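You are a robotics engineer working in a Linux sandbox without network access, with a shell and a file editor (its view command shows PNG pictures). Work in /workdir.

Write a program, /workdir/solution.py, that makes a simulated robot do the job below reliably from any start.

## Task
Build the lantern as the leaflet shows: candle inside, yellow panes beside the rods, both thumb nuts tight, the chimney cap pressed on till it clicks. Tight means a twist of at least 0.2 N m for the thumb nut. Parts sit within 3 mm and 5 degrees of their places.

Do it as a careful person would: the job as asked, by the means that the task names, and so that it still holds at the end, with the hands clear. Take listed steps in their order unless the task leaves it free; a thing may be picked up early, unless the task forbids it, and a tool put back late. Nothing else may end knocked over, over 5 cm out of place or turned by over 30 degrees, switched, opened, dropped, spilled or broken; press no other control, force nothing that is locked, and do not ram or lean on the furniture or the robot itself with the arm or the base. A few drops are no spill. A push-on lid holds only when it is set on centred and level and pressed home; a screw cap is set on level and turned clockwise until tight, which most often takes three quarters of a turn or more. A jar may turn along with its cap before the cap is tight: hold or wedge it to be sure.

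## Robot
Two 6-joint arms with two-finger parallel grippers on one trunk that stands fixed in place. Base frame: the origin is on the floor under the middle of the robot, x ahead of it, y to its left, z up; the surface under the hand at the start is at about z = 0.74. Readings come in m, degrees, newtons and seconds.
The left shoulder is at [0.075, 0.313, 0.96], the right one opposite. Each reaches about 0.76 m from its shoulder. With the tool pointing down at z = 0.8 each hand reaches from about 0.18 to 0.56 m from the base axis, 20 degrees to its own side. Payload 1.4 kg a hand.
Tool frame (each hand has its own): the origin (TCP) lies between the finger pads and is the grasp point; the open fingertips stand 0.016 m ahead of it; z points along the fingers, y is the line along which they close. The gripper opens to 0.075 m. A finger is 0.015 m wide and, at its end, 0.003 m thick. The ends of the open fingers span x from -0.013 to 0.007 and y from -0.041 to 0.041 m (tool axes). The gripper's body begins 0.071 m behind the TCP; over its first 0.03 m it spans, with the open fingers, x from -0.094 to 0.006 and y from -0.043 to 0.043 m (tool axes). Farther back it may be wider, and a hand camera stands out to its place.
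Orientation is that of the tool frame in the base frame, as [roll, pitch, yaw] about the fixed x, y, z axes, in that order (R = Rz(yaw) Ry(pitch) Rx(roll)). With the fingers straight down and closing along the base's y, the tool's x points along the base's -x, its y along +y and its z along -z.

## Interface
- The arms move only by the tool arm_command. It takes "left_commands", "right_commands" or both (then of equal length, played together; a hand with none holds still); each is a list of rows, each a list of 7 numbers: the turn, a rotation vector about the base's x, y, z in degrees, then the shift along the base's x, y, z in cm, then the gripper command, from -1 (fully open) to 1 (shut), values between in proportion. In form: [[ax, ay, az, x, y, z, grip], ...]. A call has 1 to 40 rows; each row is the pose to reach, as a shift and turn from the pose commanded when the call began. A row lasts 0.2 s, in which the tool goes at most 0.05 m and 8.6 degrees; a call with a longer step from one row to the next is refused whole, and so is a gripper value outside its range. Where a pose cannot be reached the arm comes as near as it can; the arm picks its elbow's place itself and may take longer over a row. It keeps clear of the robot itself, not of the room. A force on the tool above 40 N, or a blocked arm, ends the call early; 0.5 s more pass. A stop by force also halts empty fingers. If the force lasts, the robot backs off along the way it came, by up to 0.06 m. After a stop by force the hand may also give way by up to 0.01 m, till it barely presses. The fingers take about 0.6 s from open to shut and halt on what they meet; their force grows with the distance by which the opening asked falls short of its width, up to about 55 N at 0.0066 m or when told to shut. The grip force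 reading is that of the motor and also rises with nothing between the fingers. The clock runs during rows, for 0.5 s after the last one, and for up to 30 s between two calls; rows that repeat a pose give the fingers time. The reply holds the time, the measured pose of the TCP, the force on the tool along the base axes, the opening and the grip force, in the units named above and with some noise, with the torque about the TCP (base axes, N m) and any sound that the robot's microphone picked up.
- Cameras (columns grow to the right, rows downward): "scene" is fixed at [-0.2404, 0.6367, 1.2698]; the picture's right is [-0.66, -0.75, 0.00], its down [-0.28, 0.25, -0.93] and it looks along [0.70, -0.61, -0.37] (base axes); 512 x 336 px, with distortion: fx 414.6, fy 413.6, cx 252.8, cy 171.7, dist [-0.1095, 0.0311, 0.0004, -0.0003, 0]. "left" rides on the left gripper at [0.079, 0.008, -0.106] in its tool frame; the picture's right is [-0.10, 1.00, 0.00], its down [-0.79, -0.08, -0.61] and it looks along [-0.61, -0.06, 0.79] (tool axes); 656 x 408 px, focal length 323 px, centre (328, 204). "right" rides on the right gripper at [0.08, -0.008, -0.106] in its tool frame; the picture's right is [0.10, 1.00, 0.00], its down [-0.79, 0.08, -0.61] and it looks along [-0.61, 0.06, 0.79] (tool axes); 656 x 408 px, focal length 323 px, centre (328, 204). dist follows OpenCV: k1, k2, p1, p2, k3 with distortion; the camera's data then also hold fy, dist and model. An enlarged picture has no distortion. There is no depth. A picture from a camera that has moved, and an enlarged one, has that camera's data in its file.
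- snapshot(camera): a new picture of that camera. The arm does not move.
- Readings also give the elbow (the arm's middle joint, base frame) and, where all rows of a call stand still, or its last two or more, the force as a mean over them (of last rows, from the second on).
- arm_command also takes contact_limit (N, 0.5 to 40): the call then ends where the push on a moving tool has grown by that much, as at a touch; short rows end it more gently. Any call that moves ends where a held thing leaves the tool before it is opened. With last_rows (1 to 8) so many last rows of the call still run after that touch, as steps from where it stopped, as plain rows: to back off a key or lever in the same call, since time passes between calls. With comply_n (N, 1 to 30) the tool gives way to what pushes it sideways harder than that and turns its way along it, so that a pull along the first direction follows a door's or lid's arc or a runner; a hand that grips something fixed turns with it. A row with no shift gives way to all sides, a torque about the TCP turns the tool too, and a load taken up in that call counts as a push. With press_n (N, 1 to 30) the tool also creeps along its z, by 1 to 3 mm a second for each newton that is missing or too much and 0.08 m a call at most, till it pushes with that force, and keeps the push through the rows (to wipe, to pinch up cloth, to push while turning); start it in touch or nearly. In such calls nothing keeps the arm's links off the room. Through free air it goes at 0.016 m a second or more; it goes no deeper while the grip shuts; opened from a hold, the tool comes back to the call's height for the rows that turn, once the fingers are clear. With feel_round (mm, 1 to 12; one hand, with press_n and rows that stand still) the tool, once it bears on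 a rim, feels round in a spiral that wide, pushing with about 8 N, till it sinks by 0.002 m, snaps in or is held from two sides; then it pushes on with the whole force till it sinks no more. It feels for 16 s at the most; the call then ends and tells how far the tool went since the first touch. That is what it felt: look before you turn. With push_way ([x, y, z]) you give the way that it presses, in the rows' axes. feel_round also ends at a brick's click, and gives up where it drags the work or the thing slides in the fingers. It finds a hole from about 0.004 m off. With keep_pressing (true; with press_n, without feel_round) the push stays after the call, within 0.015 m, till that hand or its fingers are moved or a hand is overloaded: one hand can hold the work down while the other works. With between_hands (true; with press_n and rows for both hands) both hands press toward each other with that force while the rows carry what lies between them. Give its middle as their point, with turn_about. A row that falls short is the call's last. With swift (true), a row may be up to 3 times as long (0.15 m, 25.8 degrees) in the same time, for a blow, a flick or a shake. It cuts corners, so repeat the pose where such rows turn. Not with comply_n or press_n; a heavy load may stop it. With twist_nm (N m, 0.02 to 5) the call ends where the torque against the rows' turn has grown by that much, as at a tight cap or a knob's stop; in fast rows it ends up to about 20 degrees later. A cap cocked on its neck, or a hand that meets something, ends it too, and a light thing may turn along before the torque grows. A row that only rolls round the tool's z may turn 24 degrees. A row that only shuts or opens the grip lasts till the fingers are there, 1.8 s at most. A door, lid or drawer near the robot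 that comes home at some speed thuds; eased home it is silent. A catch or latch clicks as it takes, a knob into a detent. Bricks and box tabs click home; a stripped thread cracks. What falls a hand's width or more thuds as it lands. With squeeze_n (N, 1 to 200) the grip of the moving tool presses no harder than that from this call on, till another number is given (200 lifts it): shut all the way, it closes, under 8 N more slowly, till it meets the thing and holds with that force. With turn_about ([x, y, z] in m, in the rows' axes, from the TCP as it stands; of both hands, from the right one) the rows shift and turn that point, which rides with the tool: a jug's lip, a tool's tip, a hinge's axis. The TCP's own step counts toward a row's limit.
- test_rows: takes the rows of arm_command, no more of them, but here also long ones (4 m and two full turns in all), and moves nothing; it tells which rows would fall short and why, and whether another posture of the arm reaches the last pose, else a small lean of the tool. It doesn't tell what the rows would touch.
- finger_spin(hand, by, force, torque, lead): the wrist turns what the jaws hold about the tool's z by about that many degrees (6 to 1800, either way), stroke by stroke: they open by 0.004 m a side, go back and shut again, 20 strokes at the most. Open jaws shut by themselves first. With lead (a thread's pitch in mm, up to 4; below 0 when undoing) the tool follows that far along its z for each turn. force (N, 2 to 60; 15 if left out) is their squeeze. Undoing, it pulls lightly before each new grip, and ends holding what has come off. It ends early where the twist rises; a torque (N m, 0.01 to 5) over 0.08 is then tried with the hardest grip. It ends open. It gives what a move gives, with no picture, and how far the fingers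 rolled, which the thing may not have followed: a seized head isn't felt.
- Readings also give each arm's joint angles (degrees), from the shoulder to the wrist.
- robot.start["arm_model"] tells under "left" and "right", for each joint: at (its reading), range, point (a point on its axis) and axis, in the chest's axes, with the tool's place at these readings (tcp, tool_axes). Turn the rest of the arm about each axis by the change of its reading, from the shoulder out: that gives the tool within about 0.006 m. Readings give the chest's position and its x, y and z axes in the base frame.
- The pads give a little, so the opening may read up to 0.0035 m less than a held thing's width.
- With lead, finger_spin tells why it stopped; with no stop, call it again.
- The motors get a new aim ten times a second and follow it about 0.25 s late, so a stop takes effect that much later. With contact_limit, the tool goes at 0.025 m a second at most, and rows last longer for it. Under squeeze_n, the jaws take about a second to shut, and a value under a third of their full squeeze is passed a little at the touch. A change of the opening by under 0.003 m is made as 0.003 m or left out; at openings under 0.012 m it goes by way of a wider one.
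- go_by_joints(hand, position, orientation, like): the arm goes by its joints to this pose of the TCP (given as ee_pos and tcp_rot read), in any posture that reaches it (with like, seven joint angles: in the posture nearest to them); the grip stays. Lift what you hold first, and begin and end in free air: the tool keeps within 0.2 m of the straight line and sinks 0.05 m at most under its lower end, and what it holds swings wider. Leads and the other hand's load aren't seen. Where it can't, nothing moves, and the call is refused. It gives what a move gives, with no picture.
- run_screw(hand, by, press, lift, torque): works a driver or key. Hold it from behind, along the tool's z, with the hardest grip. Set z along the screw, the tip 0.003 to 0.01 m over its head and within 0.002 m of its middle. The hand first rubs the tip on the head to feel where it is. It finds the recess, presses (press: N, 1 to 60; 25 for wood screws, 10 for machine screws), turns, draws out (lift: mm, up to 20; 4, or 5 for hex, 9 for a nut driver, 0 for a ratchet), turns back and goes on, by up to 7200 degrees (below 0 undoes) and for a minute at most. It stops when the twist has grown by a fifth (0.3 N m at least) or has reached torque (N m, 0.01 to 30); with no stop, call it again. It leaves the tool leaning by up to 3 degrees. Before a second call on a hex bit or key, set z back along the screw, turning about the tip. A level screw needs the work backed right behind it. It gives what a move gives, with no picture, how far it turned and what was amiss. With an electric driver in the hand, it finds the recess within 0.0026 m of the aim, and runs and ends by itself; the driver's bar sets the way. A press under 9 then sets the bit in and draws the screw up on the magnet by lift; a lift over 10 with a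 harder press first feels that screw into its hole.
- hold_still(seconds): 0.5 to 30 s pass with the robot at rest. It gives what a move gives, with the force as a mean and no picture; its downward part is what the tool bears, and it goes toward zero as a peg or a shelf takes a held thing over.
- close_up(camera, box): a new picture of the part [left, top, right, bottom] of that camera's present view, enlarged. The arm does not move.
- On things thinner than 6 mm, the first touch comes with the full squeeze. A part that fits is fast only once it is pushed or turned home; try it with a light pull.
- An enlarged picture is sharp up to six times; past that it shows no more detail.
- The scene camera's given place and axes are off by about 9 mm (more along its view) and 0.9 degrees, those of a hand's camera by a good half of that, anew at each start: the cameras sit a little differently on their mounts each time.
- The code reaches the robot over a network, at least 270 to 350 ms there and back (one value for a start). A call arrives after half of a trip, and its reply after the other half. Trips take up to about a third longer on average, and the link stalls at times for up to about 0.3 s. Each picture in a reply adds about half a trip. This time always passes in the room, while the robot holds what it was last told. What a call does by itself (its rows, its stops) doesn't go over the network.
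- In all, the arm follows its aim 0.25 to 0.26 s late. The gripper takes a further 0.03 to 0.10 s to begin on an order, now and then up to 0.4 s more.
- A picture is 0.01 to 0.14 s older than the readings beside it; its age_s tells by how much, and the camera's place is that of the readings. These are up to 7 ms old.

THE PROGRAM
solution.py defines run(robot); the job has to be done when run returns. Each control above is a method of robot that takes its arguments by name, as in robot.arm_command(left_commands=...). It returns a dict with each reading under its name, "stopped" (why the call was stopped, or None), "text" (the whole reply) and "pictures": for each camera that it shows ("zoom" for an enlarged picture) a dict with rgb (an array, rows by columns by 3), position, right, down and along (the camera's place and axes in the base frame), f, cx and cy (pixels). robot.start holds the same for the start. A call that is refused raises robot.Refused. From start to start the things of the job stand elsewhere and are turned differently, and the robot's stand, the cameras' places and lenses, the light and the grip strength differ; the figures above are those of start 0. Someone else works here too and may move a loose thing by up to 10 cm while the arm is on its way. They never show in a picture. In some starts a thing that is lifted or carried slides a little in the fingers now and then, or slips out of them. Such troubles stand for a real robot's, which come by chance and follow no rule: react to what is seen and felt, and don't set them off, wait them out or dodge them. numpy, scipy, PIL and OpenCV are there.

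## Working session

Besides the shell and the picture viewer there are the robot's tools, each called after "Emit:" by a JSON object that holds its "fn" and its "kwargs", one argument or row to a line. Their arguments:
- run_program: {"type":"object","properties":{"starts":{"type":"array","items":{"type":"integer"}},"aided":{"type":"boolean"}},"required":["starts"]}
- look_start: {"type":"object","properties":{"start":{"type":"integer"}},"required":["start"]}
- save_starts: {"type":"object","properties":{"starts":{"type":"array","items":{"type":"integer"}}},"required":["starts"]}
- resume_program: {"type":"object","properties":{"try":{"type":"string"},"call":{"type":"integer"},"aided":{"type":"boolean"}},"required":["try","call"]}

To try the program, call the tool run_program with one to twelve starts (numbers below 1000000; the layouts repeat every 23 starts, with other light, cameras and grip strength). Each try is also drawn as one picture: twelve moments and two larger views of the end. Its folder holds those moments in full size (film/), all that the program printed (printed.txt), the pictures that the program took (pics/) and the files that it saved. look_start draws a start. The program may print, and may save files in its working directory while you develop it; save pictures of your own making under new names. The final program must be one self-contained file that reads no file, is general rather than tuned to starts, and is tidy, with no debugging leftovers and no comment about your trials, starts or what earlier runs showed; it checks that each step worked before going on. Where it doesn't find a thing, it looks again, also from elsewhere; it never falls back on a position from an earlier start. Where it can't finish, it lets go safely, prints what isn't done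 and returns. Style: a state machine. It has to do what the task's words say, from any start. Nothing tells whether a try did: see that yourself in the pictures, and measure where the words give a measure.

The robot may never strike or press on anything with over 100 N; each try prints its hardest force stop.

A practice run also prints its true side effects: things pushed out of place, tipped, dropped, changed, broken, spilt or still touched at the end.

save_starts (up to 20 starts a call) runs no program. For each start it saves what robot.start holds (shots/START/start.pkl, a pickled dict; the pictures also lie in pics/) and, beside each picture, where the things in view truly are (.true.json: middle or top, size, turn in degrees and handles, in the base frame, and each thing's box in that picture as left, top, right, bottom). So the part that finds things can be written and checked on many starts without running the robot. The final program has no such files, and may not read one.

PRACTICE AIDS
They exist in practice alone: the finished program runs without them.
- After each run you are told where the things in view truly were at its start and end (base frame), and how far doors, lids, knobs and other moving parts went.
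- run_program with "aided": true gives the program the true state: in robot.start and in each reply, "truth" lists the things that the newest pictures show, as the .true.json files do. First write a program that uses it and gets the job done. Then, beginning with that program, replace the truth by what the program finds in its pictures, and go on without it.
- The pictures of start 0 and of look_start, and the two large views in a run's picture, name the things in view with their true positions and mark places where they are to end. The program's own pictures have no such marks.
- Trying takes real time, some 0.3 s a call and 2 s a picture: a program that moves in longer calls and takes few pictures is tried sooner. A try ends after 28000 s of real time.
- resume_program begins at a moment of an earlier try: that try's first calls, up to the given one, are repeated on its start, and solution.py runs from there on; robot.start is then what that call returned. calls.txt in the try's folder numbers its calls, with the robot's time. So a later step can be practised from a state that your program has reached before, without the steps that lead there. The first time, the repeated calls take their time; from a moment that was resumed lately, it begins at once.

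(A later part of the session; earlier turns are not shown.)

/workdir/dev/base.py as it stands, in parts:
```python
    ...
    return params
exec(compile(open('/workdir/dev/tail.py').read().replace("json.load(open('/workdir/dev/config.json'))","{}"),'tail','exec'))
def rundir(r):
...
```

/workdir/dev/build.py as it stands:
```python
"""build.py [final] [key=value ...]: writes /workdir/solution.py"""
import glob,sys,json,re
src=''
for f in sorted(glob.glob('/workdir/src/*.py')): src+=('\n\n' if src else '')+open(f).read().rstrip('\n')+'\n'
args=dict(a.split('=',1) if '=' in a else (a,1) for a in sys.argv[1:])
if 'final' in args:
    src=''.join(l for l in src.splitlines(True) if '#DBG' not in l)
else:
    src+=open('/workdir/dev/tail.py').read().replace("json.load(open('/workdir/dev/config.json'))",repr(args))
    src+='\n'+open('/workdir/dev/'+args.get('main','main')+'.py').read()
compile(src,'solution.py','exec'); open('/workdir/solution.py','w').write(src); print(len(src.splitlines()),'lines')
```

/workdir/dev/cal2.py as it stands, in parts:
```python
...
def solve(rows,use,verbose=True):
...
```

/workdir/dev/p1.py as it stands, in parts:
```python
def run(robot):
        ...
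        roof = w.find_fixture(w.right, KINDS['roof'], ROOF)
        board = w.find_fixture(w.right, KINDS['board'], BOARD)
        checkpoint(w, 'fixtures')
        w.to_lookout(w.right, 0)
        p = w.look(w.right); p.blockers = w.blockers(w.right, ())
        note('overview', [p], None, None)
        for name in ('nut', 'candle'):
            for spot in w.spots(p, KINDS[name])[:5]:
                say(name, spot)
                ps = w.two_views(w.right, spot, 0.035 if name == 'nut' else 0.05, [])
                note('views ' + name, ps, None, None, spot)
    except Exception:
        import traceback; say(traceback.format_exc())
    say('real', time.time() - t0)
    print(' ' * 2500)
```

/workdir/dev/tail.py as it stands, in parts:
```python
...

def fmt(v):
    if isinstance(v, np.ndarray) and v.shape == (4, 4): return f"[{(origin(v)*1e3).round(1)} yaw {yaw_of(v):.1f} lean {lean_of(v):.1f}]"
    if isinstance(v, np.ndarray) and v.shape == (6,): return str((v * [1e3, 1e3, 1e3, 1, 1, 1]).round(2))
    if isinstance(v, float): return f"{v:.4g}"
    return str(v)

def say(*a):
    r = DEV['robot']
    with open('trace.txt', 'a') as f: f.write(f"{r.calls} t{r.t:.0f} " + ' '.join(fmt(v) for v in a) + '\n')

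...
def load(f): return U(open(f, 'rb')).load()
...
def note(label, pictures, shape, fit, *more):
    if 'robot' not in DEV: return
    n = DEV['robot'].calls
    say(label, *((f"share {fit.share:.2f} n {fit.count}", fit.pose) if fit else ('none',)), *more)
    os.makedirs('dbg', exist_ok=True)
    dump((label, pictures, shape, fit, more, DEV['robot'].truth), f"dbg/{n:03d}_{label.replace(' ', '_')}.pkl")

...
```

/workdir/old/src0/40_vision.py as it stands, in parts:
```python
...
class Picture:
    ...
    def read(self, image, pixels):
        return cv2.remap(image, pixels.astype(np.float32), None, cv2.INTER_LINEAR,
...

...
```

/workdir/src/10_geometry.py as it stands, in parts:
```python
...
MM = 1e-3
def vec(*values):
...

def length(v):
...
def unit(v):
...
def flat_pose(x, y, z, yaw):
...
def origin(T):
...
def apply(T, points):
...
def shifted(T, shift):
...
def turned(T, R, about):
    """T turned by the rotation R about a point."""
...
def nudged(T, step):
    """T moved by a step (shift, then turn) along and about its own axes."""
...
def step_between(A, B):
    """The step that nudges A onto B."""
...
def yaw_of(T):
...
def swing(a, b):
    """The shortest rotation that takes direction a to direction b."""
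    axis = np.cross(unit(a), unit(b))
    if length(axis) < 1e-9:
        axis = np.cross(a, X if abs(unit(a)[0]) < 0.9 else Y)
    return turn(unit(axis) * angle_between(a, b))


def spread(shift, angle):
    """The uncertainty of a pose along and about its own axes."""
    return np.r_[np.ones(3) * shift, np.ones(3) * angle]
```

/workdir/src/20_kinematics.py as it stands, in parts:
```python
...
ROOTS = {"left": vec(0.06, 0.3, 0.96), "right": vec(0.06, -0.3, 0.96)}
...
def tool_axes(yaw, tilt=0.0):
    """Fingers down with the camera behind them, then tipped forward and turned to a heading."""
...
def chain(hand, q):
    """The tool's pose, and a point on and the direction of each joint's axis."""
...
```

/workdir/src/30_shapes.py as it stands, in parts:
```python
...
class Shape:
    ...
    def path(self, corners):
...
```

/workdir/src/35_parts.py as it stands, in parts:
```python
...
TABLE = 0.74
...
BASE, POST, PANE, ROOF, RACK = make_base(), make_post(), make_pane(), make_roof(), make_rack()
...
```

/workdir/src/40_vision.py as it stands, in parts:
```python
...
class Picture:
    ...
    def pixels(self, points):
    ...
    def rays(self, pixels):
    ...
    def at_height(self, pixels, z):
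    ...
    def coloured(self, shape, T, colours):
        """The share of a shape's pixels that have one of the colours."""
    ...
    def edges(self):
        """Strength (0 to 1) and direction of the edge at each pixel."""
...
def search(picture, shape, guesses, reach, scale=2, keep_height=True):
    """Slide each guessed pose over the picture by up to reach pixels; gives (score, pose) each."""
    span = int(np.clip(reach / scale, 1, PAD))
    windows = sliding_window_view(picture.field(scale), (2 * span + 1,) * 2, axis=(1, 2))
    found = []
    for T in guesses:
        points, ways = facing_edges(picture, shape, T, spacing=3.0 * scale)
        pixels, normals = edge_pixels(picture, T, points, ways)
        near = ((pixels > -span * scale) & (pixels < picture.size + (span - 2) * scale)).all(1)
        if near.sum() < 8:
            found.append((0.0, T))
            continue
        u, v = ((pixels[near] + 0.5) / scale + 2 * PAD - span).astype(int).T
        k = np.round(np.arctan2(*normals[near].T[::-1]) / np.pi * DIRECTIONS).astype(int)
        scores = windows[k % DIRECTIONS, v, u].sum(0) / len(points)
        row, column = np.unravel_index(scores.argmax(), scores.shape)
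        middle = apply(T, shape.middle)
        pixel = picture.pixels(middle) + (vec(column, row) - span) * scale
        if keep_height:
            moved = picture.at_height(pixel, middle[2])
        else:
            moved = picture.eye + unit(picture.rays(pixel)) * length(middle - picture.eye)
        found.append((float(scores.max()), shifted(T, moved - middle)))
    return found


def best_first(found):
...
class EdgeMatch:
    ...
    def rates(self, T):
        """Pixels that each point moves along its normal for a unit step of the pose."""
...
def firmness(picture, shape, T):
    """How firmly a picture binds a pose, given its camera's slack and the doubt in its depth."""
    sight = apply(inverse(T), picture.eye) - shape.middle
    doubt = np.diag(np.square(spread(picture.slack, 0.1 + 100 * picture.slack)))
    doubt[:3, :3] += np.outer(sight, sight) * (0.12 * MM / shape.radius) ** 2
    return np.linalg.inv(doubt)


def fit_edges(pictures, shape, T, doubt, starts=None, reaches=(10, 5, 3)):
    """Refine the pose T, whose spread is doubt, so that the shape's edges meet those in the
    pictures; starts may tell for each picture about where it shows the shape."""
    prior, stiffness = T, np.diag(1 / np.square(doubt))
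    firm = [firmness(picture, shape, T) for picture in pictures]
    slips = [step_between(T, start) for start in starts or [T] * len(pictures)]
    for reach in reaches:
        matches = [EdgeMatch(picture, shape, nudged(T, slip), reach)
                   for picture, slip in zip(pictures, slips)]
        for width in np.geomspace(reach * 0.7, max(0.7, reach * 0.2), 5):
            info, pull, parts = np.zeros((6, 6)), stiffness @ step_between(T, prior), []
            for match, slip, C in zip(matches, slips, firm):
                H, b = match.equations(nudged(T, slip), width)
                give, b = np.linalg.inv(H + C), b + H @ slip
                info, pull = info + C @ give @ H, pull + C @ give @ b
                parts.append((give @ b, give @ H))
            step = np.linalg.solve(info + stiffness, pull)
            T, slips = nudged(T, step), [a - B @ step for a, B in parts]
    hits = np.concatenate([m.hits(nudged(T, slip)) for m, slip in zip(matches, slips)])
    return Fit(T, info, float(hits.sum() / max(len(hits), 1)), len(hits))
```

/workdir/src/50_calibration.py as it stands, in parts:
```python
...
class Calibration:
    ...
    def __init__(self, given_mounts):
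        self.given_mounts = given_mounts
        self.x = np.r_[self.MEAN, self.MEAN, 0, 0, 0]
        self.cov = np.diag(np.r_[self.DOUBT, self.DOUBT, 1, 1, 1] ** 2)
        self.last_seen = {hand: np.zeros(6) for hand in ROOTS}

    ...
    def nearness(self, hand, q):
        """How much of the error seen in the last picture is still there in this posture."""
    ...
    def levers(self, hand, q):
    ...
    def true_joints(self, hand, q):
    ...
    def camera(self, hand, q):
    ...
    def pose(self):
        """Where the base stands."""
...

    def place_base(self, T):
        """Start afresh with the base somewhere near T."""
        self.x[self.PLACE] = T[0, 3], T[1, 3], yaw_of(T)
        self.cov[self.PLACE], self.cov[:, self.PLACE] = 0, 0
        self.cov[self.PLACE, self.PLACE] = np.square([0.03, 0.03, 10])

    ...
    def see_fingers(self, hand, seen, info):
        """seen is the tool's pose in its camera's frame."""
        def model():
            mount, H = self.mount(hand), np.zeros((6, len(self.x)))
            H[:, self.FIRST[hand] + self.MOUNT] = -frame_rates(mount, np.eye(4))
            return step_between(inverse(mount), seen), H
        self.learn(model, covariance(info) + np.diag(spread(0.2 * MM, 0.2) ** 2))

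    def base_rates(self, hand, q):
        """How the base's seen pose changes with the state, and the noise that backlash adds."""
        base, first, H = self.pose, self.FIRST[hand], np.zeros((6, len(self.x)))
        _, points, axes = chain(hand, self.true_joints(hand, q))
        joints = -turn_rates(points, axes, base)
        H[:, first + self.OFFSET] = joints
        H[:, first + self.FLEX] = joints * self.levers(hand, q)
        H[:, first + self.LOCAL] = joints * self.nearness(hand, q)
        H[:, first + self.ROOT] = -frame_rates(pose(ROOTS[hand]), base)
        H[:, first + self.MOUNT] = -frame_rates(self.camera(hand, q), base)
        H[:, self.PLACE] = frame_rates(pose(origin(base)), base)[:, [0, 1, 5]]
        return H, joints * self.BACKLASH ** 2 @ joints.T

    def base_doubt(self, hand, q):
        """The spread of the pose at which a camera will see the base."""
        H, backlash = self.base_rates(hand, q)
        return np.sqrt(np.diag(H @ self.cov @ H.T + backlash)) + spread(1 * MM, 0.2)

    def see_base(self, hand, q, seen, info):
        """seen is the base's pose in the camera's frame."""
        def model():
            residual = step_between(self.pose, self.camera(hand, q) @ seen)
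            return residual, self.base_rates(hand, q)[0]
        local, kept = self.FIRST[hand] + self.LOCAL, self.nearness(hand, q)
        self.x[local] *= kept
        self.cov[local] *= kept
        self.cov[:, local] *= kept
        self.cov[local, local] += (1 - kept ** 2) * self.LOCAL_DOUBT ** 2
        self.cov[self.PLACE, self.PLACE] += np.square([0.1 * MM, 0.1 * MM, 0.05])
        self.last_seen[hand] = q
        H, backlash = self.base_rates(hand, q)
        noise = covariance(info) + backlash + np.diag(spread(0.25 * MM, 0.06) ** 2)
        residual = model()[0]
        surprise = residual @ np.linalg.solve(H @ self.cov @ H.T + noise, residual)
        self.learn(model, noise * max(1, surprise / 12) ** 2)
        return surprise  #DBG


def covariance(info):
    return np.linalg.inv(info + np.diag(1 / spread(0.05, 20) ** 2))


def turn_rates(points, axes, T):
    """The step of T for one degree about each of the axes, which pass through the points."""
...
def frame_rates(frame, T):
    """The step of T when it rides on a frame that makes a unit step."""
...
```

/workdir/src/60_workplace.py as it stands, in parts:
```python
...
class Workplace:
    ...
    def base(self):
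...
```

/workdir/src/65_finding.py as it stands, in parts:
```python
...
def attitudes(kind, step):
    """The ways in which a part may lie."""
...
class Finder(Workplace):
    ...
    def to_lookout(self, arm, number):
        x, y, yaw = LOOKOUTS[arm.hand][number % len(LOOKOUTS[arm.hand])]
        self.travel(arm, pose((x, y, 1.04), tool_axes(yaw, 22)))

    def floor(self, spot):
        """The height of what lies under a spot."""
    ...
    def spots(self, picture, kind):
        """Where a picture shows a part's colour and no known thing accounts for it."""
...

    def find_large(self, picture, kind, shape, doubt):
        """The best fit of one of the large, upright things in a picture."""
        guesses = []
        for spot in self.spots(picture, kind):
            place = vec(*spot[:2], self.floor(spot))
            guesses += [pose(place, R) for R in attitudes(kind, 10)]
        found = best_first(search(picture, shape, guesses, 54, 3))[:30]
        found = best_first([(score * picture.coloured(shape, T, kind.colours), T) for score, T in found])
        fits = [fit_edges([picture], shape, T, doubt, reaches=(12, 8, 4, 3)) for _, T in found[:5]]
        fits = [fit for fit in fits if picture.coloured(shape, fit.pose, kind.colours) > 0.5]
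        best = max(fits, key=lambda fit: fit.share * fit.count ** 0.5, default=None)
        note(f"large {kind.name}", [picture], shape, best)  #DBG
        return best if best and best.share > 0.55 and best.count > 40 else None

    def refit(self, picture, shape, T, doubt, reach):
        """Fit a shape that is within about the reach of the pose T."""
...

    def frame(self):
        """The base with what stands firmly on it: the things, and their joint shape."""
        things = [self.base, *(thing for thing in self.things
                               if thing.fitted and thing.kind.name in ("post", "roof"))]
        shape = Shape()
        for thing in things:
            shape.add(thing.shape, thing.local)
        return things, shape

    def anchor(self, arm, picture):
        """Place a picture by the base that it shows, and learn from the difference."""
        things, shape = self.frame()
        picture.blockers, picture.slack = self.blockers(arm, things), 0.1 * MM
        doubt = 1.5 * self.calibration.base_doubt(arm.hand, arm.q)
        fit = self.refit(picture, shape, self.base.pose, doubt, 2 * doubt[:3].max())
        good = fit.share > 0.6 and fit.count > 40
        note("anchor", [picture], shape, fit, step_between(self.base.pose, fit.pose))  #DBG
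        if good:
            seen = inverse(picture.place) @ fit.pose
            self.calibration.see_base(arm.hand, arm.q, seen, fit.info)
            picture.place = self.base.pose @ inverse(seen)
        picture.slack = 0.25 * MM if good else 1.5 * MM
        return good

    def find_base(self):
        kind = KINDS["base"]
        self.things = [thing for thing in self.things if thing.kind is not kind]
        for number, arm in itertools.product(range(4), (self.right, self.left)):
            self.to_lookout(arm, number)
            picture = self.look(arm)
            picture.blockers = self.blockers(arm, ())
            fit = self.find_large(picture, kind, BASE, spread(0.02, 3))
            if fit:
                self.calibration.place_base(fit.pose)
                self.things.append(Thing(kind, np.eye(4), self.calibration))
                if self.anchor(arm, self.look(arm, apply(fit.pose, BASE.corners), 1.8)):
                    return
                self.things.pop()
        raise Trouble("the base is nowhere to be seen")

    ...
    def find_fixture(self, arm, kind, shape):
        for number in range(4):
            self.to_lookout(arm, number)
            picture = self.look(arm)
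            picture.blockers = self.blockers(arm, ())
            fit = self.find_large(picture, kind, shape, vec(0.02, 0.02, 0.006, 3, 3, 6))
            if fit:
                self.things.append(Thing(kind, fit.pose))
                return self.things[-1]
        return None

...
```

View /workdir/tmp/a.png

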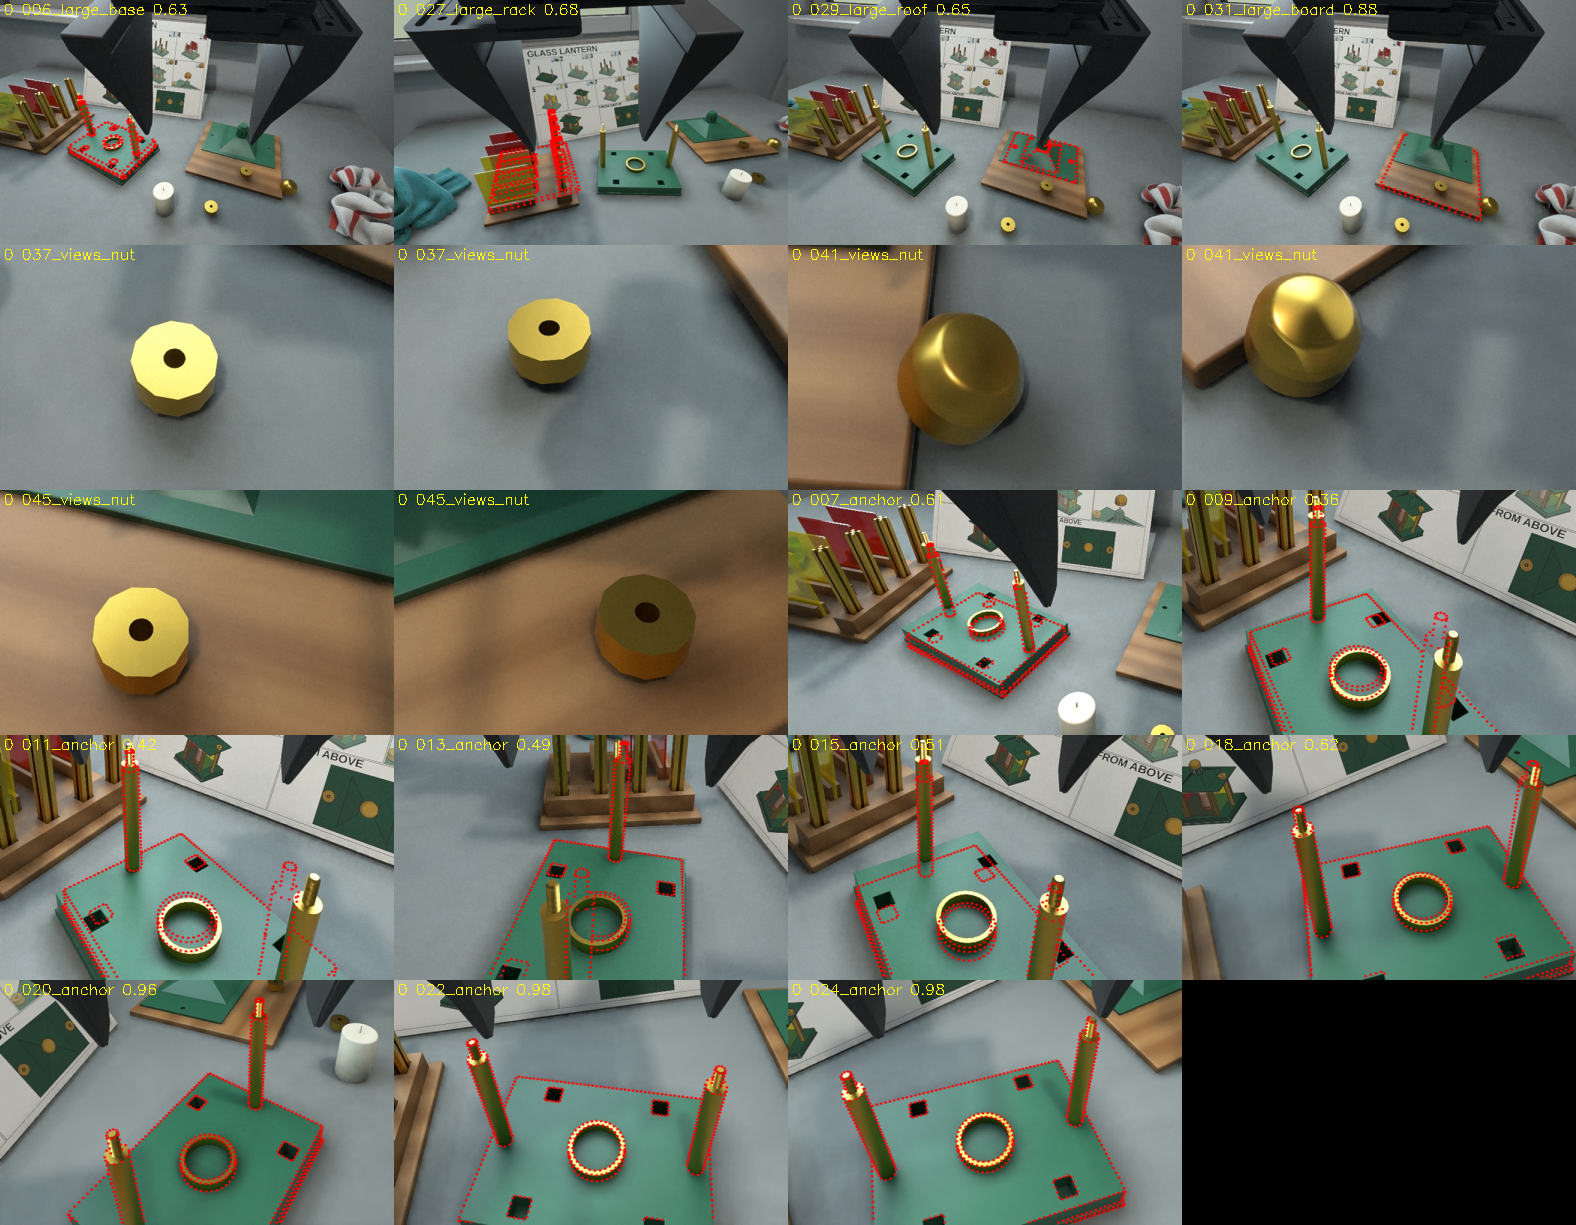

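```bash
cd /workdir; python3 - <<'E'
s=open('src/10_geometry.py').read()
s=s.replace('''def spread(shift, angle):
    """The uncertainty of a pose along and about its own axes."""
    return np.r_[np.ones(3) * shift, np.ones(3) * angle]''','''def spread(shift, angle):
    """The covariance of a pose that is so uncertain along and about its own axes."""
    return np.diag(np.r_[np.ones(3) * shift, np.ones(3) * angle] ** 2)''')
open('src/10_geometry.py','w').write(s)
s=open('src/40_vision.py').read()
s=s.replace('np.diag(np.square(spread(picture.slack, 0.1 + 100 * picture.slack)))','spread(picture.slack, 0.1 + 100 * picture.slack)')
s=s.replace('np.diag(1 / np.square(doubt))','np.linalg.inv(doubt)').replace('whose spread is doubt','whose covariance is doubt')
s=s.replace('''            moved = picture.at_height(pixel, middle[2])
        else:
            moved = picture.eye + unit(picture.rays(pixel)) * length(middle - picture.eye)
        found.append((float(scores.max()), shifted(T, moved - middle)))''','''            moved = shifted(T, picture.at_height(pixel, middle[2]) - middle)
        else:
            moved = turned(T, swing(middle - picture.eye, picture.rays(pixel)), picture.eye)
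        found.append((float(scores.max()), moved))''')
s=s.replace('''    if length(axis) < 1e-9:''','''    if length(axis) < 1e-12:''')
s+='''

def locate(picture, shape, T, doubt, enough=0.88, rounds=3):
    """The best fit of a shape near the pose T, starting from many poses within the doubt."""
    best = fit_edges([picture], shape, T, doubt, reaches=(10, 6, 4, 3))
    steps = np.random.default_rng(0).standard_normal((rounds, 24, 6)) @ np.linalg.cholesky(doubt).T
    middle = apply(T, shape.middle)
    scatter = picture.pixels([apply(nudged(T, step), shape.middle) for step in steps[0]])
    reach = np.clip(3.2 * (scatter - picture.pixels(middle)).std(0).max(), 8, 150)
    scale = int(np.clip(shape.radius * picture.f / length(middle - picture.eye) / 40, 1, 4))
    for number, batch in enumerate(steps):
        if best.share > enough:
            break
        centre = best.pose if number % 2 else T
        guesses = [nudged(centre, step * (0.5 if number % 2 else 1.3)) for step in batch]
        aim = apply(centre, shape.middle) - picture.eye
        guesses = [turned(G, swing(apply(G, shape.middle) - picture.eye, aim), picture.eye)
                   for G in [centre, *guesses]]
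        for _, start in best_first(search(picture, shape, guesses, reach, scale, False))[:3]:
            fit = fit_edges([picture], shape, T, doubt, [start], (3 * scale + 2, 2 * scale + 2, 4, 3))
            best = max(best, fit, key=lambda f: merit(f, T, doubt))
    return best


def merit(fit, T, doubt):
    """A fit's share, less a little if it is far from what was expected or rests on few edges."""
    step = step_between(T, fit.pose)
    return fit.share - 0.002 * step @ np.linalg.solve(doubt, step) - 3 / (fit.count + 3)
'''
open('src/40_vision.py','w').write(s)
s=open('src/50_calibration.py').read()
s=s.replace('np.diag(spread(0.2 * MM, 0.2) ** 2)','spread(0.2 * MM, 0.2)').replace('np.diag(spread(0.25 * MM, 0.06) ** 2)','spread(0.25 * MM, 0.06)').replace('np.diag(1 / spread(0.05, 20) ** 2)','np.linalg.inv(spread(0.05, 20))')
a=s.index('    def base_rates'); b=s.index('    def see_base')
s=s[:a]+'''    def rates(self, hand, q, T):
        """How the pose at which a camera sees T, taken to ride on the base, changes with the
        state; and the covariance that backlash adds."""
        first, H = self.FIRST[hand], np.zeros((6, len(self.x)))
        _, points, axes = chain(hand, self.true_joints(hand, q))
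        joints = -turn_rates(points, axes, T)
        H[:, first + self.OFFSET] = joints
        H[:, first + self.FLEX] = joints * self.levers(hand, q)
        H[:, first + self.LOCAL] = joints * self.nearness(hand, q)
        H[:, first + self.ROOT] = -frame_rates(pose(ROOTS[hand]), T)
        H[:, first + self.MOUNT] = -frame_rates(self.camera(hand, q), T)
        H[:, self.PLACE] = frame_rates(pose(origin(self.pose)), T)[:, [0, 1, 5]]
        return H, joints * self.BACKLASH ** 2 @ joints.T

    def doubt(self, hand, q, T):
        """The covariance of the pose at which a camera will see T."""
        H, backlash = self.rates(hand, q, T)
        return 2 * (H @ self.cov @ H.T + backlash) + spread(1 * MM, 0.25)

'''+s[b:]
s=s.replace('self.base_rates(hand, q)','self.rates(hand, q, self.pose)')
s=s.replace('np.r_[self.DOUBT, self.DOUBT, 1, 1, 1]','np.r_[self.DOUBT, self.DOUBT, 0, 0, 0]')
s=s.replace('''    def place_base(self, T):
        """Start afresh with the base somewhere near T."""''','''    def place_base(self, T, shift=0.03, angle=10.0):
        """Start afresh with the base somewhere near T."""''').replace('np.square([0.03, 0.03, 10])','np.square([shift, shift, angle])')
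open('src/50_calibration.py','w').write(s)
s=open('src/65_finding.py').read()
a=s.index('    def find_large'); b=s.index('    def frame')
s=s[:a]+'''    def doubt(self, arm, T, shift, angle):
        """The covariance of a thing's seen pose, with so much doubt of its own."""
        return self.calibration.doubt(arm.hand, arm.q, T) + spread(shift, angle)

    def find_large(self, arm, picture, kind, shape):
        """The best fit of one of the large, upright things in a picture."""
        guesses = []
        for spot in self.spots(picture, kind):
            place = vec(*spot[:2], self.floor(spot))
            guesses += [pose(place, R) for R in attitudes(kind, 10)]
        found = best_first(search(picture, shape, guesses, 54, 3))[:30]
        found = best_first([(score * picture.coloured(shape, T, kind.colours), T) for score, T in found])
        best = None
        for _, T in found[:4]:
            doubt = self.doubt(arm, T, vec(12, 12, 3) * MM, vec(1, 1, 5))
            fit = locate(picture, shape, T, doubt, rounds=2)
            if picture.coloured(shape, fit.pose, kind.colours) > 0.55 and fit.count > 40:
                best = max(best or fit, fit, key=lambda f: f.share)
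                if best.share > 0.88:
                    break
        note(f"large {kind.name}", [picture], shape, best)  #DBG
        return best if best and best.share > 0.6 else None

'''+s[b:]
s=s.replace('''        doubt = 1.5 * self.calibration.base_doubt(arm.hand, arm.q)
        fit = self.refit(picture, shape, self.base.pose, doubt, 2 * doubt[:3].max())
        good = fit.share > 0.6 and fit.count > 40
        note("anchor", [picture], shape, fit, step_between(self.base.pose, fit.pose))  #DBG''','''        doubt = self.doubt(arm, self.base.pose, 0, 0)
        fit = locate(picture, shape, self.base.pose, doubt, rounds=5)
        good = fit.share > 0.78 and fit.count > 60
        note("anchor", [picture], shape, fit, step_between(self.base.pose, fit.pose), Quiet((self.base.pose, doubt)))  #DBG''')
s=s.replace('self.find_large(picture, kind, BASE, spread(0.02, 3))','self.find_large(arm, picture, kind, BASE)').replace('self.find_large(picture, kind, shape, vec(0.02, 0.02, 0.006, 3, 3, 6))','self.find_large(arm, picture, kind, shape)')
s=s.replace('tool_axes(yaw, 22)','tool_axes(yaw, 29)').replace('pose((x, y, 1.04)','pose((x, y, 1.05)')
s=s.replace('''                self.calibration.place_base(fit.pose)
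''','''                self.calibration.place_base(flat_pose(*picture.at_height(
                    picture.pixels(origin(fit.pose)), TABLE), yaw_of(fit.pose)))
''')
open('src/65_finding.py','w').write(s)
s=open('dev/tail.py').read()
s=s.replace('def fmt(v):','class Quiet(tuple):\n    def __str__(s): return ""\n\ndef fmt(v):')
open('dev/tail.py','w').write(s)
s=open('dev/p1.py').read()
s=s.replace("                say(name, spot)\n","                say(name, spot)\n                if spot[1] > 0.15: continue\n")
open('dev/p1.py','w').write(s)
E
cd dev; cat > t5.py <<'E'
from base import *
for f in sorted(glob.glob('/workdir/runs/013_start0/dbg/*anchor*')):
    label,ps,shape,fit,more,tr=load(f); p=ps[0]; t=time.time()
    eye=pose(p.eye); T=fit.pose
    H=frame_rates(eye,T); doubt=H@spread(.012,2.5)@H.T+spread(.004,1)
    g=locate(p,shape,T,doubt,rounds=5)
    print(os.path.basename(f),round(fit.share,2),round(g.share,2),fmt(g.pose),round(time.time()-t,2))
E
python3 t5.py
```

```text
007_anchor.pkl 0.61 0.98 [[502.7  97.2 771.7] yaw 74.7 lean 4.6] 0.42
009_anchor.pkl 0.36 0.95 [[493.6  90.8 759.2] yaw 75.1 lean 3.5] 0.37
011_anchor.pkl 0.42 0.95 [[493.9  90.9 758.9] yaw 75.0 lean 3.5] 0.35
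013_anchor.pkl 0.49 0.95 [[498.4  87.8 757.8] yaw 74.7 lean 3.8] 0.56
015_anchor.pkl 0.51 0.96 [[494.4  90.5 759.3] yaw 75.0 lean 3.6] 0.34
018_anchor.pkl 0.62 0.97 [[492.   71.4 747.1] yaw 75.4 lean 1.4] 0.05
020_anchor.pkl 0.96 0.95 [[505.7  84.2 740.9] yaw 74.2 lean 1.3] 0.04
022_anchor.pkl 0.98 0.98 [[502.3  80.2 741.1] yaw 74.1 lean 0.6] 0.04
024_anchor.pkl 0.98 0.98 [[504.4  80.  740.8] yaw 73.5 lean 0.2] 0.04
```

```bash
cd /workdir; python3 dev/build.py main=p1
```

```text
1457 lines
```

Emit:
{"fn": "run_program", "kwargs": {
  "starts": [5,7,12,13,15,21],
  "aided": true
}}

```text
start 5: the program ran to its end; ended at 56 s after 31 calls; force stops 0; side effects: none; picture: runs/014_start5/film.png
truly, at the start (base frame, m): lantern base middle [0.505, 0.171, 0.813], turned -76.0 degrees; grooved post middle [0.561, 0.337, 0.812], turned -108.0 degrees; grooved post middle [0.517, 0.352, 0.812], turned -108.0 degrees; grooved post middle [0.473, 0.366, 0.812], turned -108.0 degrees; grooved post middle [0.43, 0.381, 0.812], turned -108.0 degrees; red glass pane middle [0.593, 0.439, 0.802], turned -108.0 degrees; red glass pane middle [0.549, 0.453, 0.802], turned -108.0 degrees; yellow glass pane middle [0.508, 0.467, 0.802], turned -108.0 degrees; yellow glass pane middle [0.465, 0.481, 0.802], turned -108.0 degrees; pillar candle middle [0.397, 0.013, 0.77], turned 74.0 degrees; lantern roof middle [0.595, -0.11, 0.781], turned -90.0 degrees; thumb nut middle [0.383, -0.076, 0.747], turned -153.0 degrees; thumb nut middle [0.485, -0.137, 0.757], turned 90.0 degrees; chimney cap middle [0.466, -0.255, 0.752], turned 95.0 degrees; striped cloth middle [0.477, -0.415, 0.761], its own corners [[0.583, -0.401, 0.753], [0.55, -0.493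, 0.741], [0.472, -0.466, 0.788], [0.414, -0.319, 0.741]], 25% lying open; teal t-shirt middle [0.503, 0.689, 0.772], its own corners (two of the hem, then the upper outer ends) [[0.424, 0.685, 0.741], [0.496, 0.693, 0.741], [0.552, 0.591, 0.741], [0.448, 0.766, 0.741]], the middle of its top edge [0.587, 0.666, 0.745], 20% lying open
truly, at the end (base frame, m): lantern base middle [0.505, 0.171, 0.813], turned -76.0 degrees; grooved post middle [0.561, 0.337, 0.812], turned -108.0 degrees; grooved post middle [0.517, 0.352, 0.812], turned -108.0 degrees; grooved post middle [0.473, 0.366, 0.812], turned -108.0 degrees; grooved post middle [0.43, 0.381, 0.812], turned -108.0 degrees; red glass pane middle [0.593, 0.439, 0.802], turned -108.0 degrees; red glass pane middle [0.549, 0.453, 0.802], turned -108.0 degrees; yellow glass pane middle [0.508, 0.467, 0.802], turned -108.0 degrees; yellow glass pane middle [0.465, 0.481, 0.802], turned -108.0 degrees; pillar candle middle [0.397, 0.013, 0.77], turned 74.0 degrees; lantern roof middle [0.595, -0.11, 0.781], turned -90.0 degrees; thumb nut middle [0.383, -0.076, 0.747], turned -153.0 degrees; thumb nut middle [0.485, -0.137, 0.757], turned 90.0 degrees; chimney cap middle [0.466, -0.255, 0.752], turned 95.0 degrees; square parts board middle [0.56, -0.11, 0.745], turned -90.0 degrees; pane stand middle [0.516, 0.422, 0.757], turned -108.0 degrees

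start 7: the program ran to its end; ended at 113 s after 65 calls; force stops 0; side effects: none; picture: runs/014_start7/film.png
truly, at the start (base frame, m): lantern base middle [0.485, 0.052, 0.813], turned -76.0 degrees; grooved post middle [0.617, 0.247, 0.812], turned -86.0 degrees; grooved post middle [0.571, 0.244, 0.812], turned -86.0 degrees; grooved post middle [0.525, 0.241, 0.812], turned -86.0 degrees; grooved post middle [0.479, 0.238, 0.812], turned -86.0 degrees; red glass pane middle [0.608, 0.353, 0.802], turned -86.0 degrees; red glass pane middle [0.562, 0.35, 0.802], turned -86.0 degrees; yellow glass pane middle [0.519, 0.347, 0.802], turned -86.0 degrees; yellow glass pane middle [0.474, 0.344, 0.802], turned -86.0 degrees; pillar candle middle [0.584, -0.063, 0.759], turned 3.0 degrees; lantern roof middle [0.638, -0.214, 0.781], turned 4.0 degrees; thumb nut middle [0.411, -0.189, 0.747], turned 102.0 degrees; thumb nut middle [0.48, -0.237, 0.757], turned 89.0 degrees; chimney cap middle [0.457, -0.327, 0.759], turned -173.0 degrees; square parts board middle [0.555, -0.212, 0.745], turned -91.0 degrees; teal t-shirt middle [0.503, 0.589, 0.772], its own corners (two of the hem, then the upper outer ends) [[0.424, 0.585, 0.741], [0.496, 0.593, 0.741], [0.552, 0.491, 0.741], [0.448, 0.666, 0.741]], the middle of its top edge [0.587, 0.567, 0.745], 20% lying open
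truly, at the end (base frame, m): lantern base middle [0.485, 0.052, 0.813], turned -76.0 degrees; grooved post middle [0.617, 0.247, 0.812], turned -86.0 degrees; grooved post middle [0.571, 0.244, 0.812], turned -86.0 degrees; grooved post middle [0.525, 0.241, 0.812], turned -86.0 degrees; grooved post middle [0.479, 0.238, 0.812], turned -86.0 degrees; red glass pane middle [0.608, 0.353, 0.802], turned -86.0 degrees; red glass pane middle [0.562, 0.35, 0.802], turned -86.0 degrees; yellow glass pane middle [0.519, 0.347, 0.802], turned -86.0 degrees; yellow glass pane middle [0.474, 0.344, 0.802], turned -86.0 degrees; pillar candle middle [0.584, -0.063, 0.759], turned 3.0 degrees; lantern roof middle [0.638, -0.214, 0.781], turned 4.0 degrees; thumb nut middle [0.411, -0.189, 0.747], turned 102.0 degrees; thumb nut middle [0.48, -0.237, 0.757], turned 89.0 degrees; chimney cap middle [0.457, -0.327, 0.759], turned -173.0 degrees; square parts board middle [0.555, -0.212, 0.745], turned -91.0 degrees; pane stand middle [0.543, 0.308, 0.757], turned -86.0 degrees

start 12: the program ran to its end; ended at 42 s after 24 calls; force stops 0; side effects: none; picture: runs/014_start12/film.png
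truly, at the start (base frame, m): lantern base middle [0.491, 0.025, 0.813], turned -77.0 degrees; grooved post middle [0.582, 0.187, 0.812], turned -93.0 degrees; grooved post middle [0.536, 0.189, 0.812], turned -93.0 degrees; grooved post middle [0.49, 0.191, 0.812], turned -93.0 degrees; grooved post middle [0.444, 0.193, 0.812], turned -93.0 degrees; red glass pane middle [0.585, 0.293, 0.802], turned -93.0 degrees; red glass pane middle [0.539, 0.295, 0.802], turned -93.0 degrees; yellow glass pane middle [0.496, 0.297, 0.802], turned -93.0 degrees; yellow glass pane middle [0.451, 0.299, 0.802], turned -93.0 degrees; pillar candle middle [0.478, -0.107, 0.759], turned -180.0 degrees; lantern roof middle [0.607, -0.308, 0.781], turned 80.0 degrees; thumb nut middle [0.438, -0.242, 0.752], turned -88.0 degrees; thumb nut middle [0.485, -0.287, 0.757], turned 90.0 degrees; chimney cap middle [0.45, -0.394, 0.752], turned 44.0 degrees; teal t-shirt middle [0.503, 0.539, 0.772], its own corners (two of the hem, then the upper outer ends) [[0.424, 0.535, 0.741], [0.496, 0.543, 0.741], [0.552, 0.441, 0.741], [0.448, 0.616, 0.741]], the middle of its top edge [0.587, 0.517, 0.745], 20% lying open; square parts board middle [0.56, -0.26, 0.745], turned -90.0 degrees
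truly, at the end (base frame, m): lantern base middle [0.491, 0.025, 0.813], turned -77.0 degrees; grooved post middle [0.582, 0.187, 0.812], turned -93.0 degrees; grooved post middle [0.536, 0.189, 0.812], turned -93.0 degrees; grooved post middle [0.49, 0.191, 0.812], turned -93.0 degrees; grooved post middle [0.444, 0.193, 0.812], turned -93.0 degrees; red glass pane middle [0.585, 0.293, 0.802], turned -93.0 degrees; red glass pane middle [0.539, 0.295, 0.802], turned -93.0 degrees; yellow glass pane middle [0.496, 0.297, 0.802], turned -93.0 degrees; yellow glass pane middle [0.451, 0.299, 0.802], turned -93.0 degrees; pillar candle middle [0.478, -0.107, 0.759], turned -180.0 degrees; lantern roof middle [0.607, -0.308, 0.781], turned 80.0 degrees; thumb nut middle [0.438, -0.242, 0.752], turned -88.0 degrees; thumb nut middle [0.485, -0.287, 0.757], turned 90.0 degrees; chimney cap middle [0.45, -0.394, 0.752], turned 44.0 degrees; pane stand middle [0.516, 0.256, 0.757], turned -93.0 degrees; lantern leaflet middle [0.792, 0.045, 0.873], turned -88.0 degrees

start 13: the program ran to its end; ended at 102 s after 57 calls; force stops 0; side effects: none; picture: runs/014_start13/film.png
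truly, at the start (base frame, m): lantern base middle [0.468, -0.032, 0.813], turned -92.0 degrees; grooved post middle [0.607, 0.132, 0.812], turned -98.0 degrees; grooved post middle [0.561, 0.138, 0.812], turned -98.0 degrees; grooved post middle [0.516, 0.145, 0.812], turned -98.0 degrees; grooved post middle [0.47, 0.151, 0.812], turned -98.0 degrees; red glass pane middle [0.62, 0.237, 0.802], turned -98.0 degrees; red glass pane middle [0.574, 0.244, 0.802], turned -98.0 degrees; yellow glass pane middle [0.532, 0.249, 0.802], turned -98.0 degrees; yellow glass pane middle [0.486, 0.256, 0.802], turned -98.0 degrees; pillar candle middle [0.504, -0.177, 0.77], turned 95.0 degrees; lantern roof middle [0.628, -0.333, 0.781], turned -73.0 degrees; thumb nut middle [0.441, -0.283, 0.749], turned -89.0 degrees; thumb nut middle [0.485, -0.337, 0.757], turned 90.0 degrees; chimney cap middle [0.467, -0.403, 0.762], turned 92.0 degrees; teal t-shirt middle [0.503, 0.489, 0.772], its own corners (two of the hem, then the upper outer ends) [[0.424, 0.485, 0.741], [0.496, 0.493, 0.741], [0.552, 0.391, 0.741], [0.448, 0.566, 0.741]], the middle of its top edge [0.587, 0.467, 0.745], 20% lying open; square parts board middle [0.56, -0.31, 0.745], turned -90.0 degrees
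truly, at the end (base frame, m): lantern base middle [0.468, -0.032, 0.813], turned -92.0 degrees; grooved post middle [0.607, 0.132, 0.812], turned -98.0 degrees; grooved post middle [0.561, 0.138, 0.812], turned -98.0 degrees; grooved post middle [0.516, 0.145, 0.812], turned -98.0 degrees; grooved post middle [0.47, 0.151, 0.812], turned -98.0 degrees; red glass pane middle [0.62, 0.237, 0.802], turned -98.0 degrees; red glass pane middle [0.574, 0.244, 0.802], turned -98.0 degrees; yellow glass pane middle [0.532, 0.249, 0.802], turned -98.0 degrees; yellow glass pane middle [0.486, 0.256, 0.802], turned -98.0 degrees; pillar candle middle [0.504, -0.177, 0.77], turned 95.0 degrees; lantern roof middle [0.628, -0.333, 0.781], turned -73.0 degrees; thumb nut middle [0.441, -0.283, 0.749], turned -89.0 degrees; thumb nut middle [0.485, -0.337, 0.757], turned 90.0 degrees; chimney cap middle [0.467, -0.403, 0.762], turned 92.0 degrees; pane stand middle [0.548, 0.207, 0.757], turned -98.0 degrees; teal t-shirt middle [0.503, 0.489, 0.772], its own corners (two of the hem, then the upper outer ends) [[0.424, 0.485, 0.741], [0.496, 0.493, 0.741], [0.552, 0.391, 0.741], [0.448, 0.566, 0.741]], the middle of its top edge [0.587, 0.467, 0.745], 20% lying open

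start 15: the program ran to its end; ended at 44 s after 24 calls; force stops 0; side effects: none; picture: runs/014_start15/film.png
truly, at the start (base frame, m): lantern base middle [0.464, -0.023, 0.813], turned -105.0 degrees; grooved post middle [0.611, 0.168, 0.812], turned -90.0 degrees; grooved post middle [0.565, 0.168, 0.812], turned -90.0 degrees; grooved post middle [0.519, 0.167, 0.812], turned -90.0 degrees; grooved post middle [0.473, 0.167, 0.812], turned -90.0 degrees; red glass pane middle [0.608, 0.274, 0.802], turned -90.0 degrees; red glass pane middle [0.562, 0.274, 0.802], turned -90.0 degrees; yellow glass pane middle [0.519, 0.273, 0.802], turned -90.0 degrees; yellow glass pane middle [0.473, 0.273, 0.802], turned -90.0 degrees; pillar candle middle [0.511, -0.202, 0.78], turned 81.0 degrees; lantern roof middle [0.681, -0.366, 0.78], turned 81.0 degrees; thumb nut middle [0.388, -0.315, 0.747], turned -56.0 degrees; thumb nut middle [0.485, -0.337, 0.757], turned 90.0 degrees; chimney cap middle [0.397, -0.438, 0.752], turned -64.0 degrees; teal t-shirt middle [0.503, 0.489, 0.772], its own corners (two of the hem, then the upper outer ends) [[0.424, 0.485, 0.741], [0.496, 0.493, 0.741], [0.552, 0.391, 0.741], [0.448, 0.566, 0.741]], the middle of its top edge [0.587, 0.466, 0.745], 20% lying open; striped cloth middle [0.477, -0.615, 0.761], its own corners [[0.583, -0.601, 0.753], [0.55, -0.693, 0.741], [0.472, -0.666, 0.788], [0.414, -0.519, 0.741]], 25% lying open
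truly, at the end (base frame, m): lantern base middle [0.464, -0.023, 0.813], turned -105.0 degrees; grooved post middle [0.611, 0.168, 0.812], turned -90.0 degrees; grooved post middle [0.565, 0.168, 0.812], turned -90.0 degrees; grooved post middle [0.519, 0.167, 0.812], turned -90.0 degrees; grooved post middle [0.473, 0.167, 0.812], turned -90.0 degrees; red glass pane middle [0.608, 0.274, 0.802], turned -90.0 degrees; red glass pane middle [0.562, 0.274, 0.802], turned -90.0 degrees; yellow glass pane middle [0.519, 0.273, 0.802], turned -90.0 degrees; yellow glass pane middle [0.473, 0.273, 0.802], turned -90.0 degrees; pillar candle middle [0.511, -0.202, 0.78], turned 81.0 degrees; lantern roof middle [0.681, -0.366, 0.78], turned 81.0 degrees; thumb nut middle [0.388, -0.315, 0.747], turned -56.0 degrees; thumb nut middle [0.485, -0.337, 0.757], turned 90.0 degrees; chimney cap middle [0.397, -0.438, 0.752], turned -64.0 degrees; pane stand middle [0.541, 0.234, 0.757], turned -90.0 degrees; lantern leaflet middle [0.791, -0.016, 0.873], turned -91.0 degrees

start 21: the program ran to its end; ended at 125 s after 73 calls; force stops 0; side effects: none; picture: runs/014_start21/film.png
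truly, at the start (base frame, m): lantern base middle [0.507, -0.042, 0.813], turned -92.0 degrees; grooved post middle [0.593, 0.136, 0.812], turned -95.0 degrees; grooved post middle [0.547, 0.141, 0.812], turned -95.0 degrees; grooved post middle [0.501, 0.145, 0.812], turned -95.0 degrees; grooved post middle [0.456, 0.149, 0.812], turned -95.0 degrees; red glass pane middle [0.601, 0.242, 0.802], turned -95.0 degrees; red glass pane middle [0.555, 0.246, 0.802], turned -95.0 degrees; yellow glass pane middle [0.513, 0.25, 0.802], turned -95.0 degrees; yellow glass pane middle [0.467, 0.254, 0.802], turned -95.0 degrees; pillar candle middle [0.454, -0.162, 0.769], turned -14.0 degrees; lantern roof middle [0.64, -0.3, 0.781], turned 5.0 degrees; thumb nut middle [0.442, -0.278, 0.752], turned 0.0 degrees; thumb nut middle [0.485, -0.337, 0.757], turned 90.0 degrees; chimney cap middle [0.484, -0.436, 0.757], turned 40.0 degrees; square parts board middle [0.56, -0.31, 0.745], turned -90.0 degrees; teal t-shirt middle [0.503, 0.489, 0.772], its own corners (two of the hem, then the upper outer ends) [[0.424, 0.485, 0.741], [0.496, 0.493, 0.741], [0.552, 0.391, 0.741], [0.448, 0.566, 0.741]], the middle of its top edge [0.587, 0.466, 0.745], 20% lying open
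truly, at the end (base frame, m): lantern base middle [0.507, -0.042, 0.813], turned -92.0 degrees; grooved post middle [0.593, 0.136, 0.812], turned -95.0 degrees; grooved post middle [0.547, 0.141, 0.812], turned -95.0 degrees; grooved post middle [0.501, 0.145, 0.812], turned -95.0 degrees; grooved post middle [0.456, 0.149, 0.812], turned -95.0 degrees; red glass pane middle [0.601, 0.242, 0.802], turned -95.0 degrees; red glass pane middle [0.555, 0.246, 0.802], turned -95.0 degrees; yellow glass pane middle [0.513, 0.25, 0.802], turned -95.0 degrees; yellow glass pane middle [0.467, 0.254, 0.802], turned -95.0 degrees; pillar candle middle [0.454, -0.162, 0.769], turned -14.0 degrees; lantern roof middle [0.64, -0.3, 0.781], turned 5.0 degrees; thumb nut middle [0.442, -0.278, 0.752], turned 0.0 degrees; thumb nut middle [0.485, -0.337, 0.757], turned 90.0 degrees; chimney cap middle [0.484, -0.436, 0.757], turned 40.0 degrees; pane stand middle [0.53, 0.208, 0.757], turned -95.0 degrees; square parts board middle [0.56, -0.31, 0.745], turned -90.0 degrees
```

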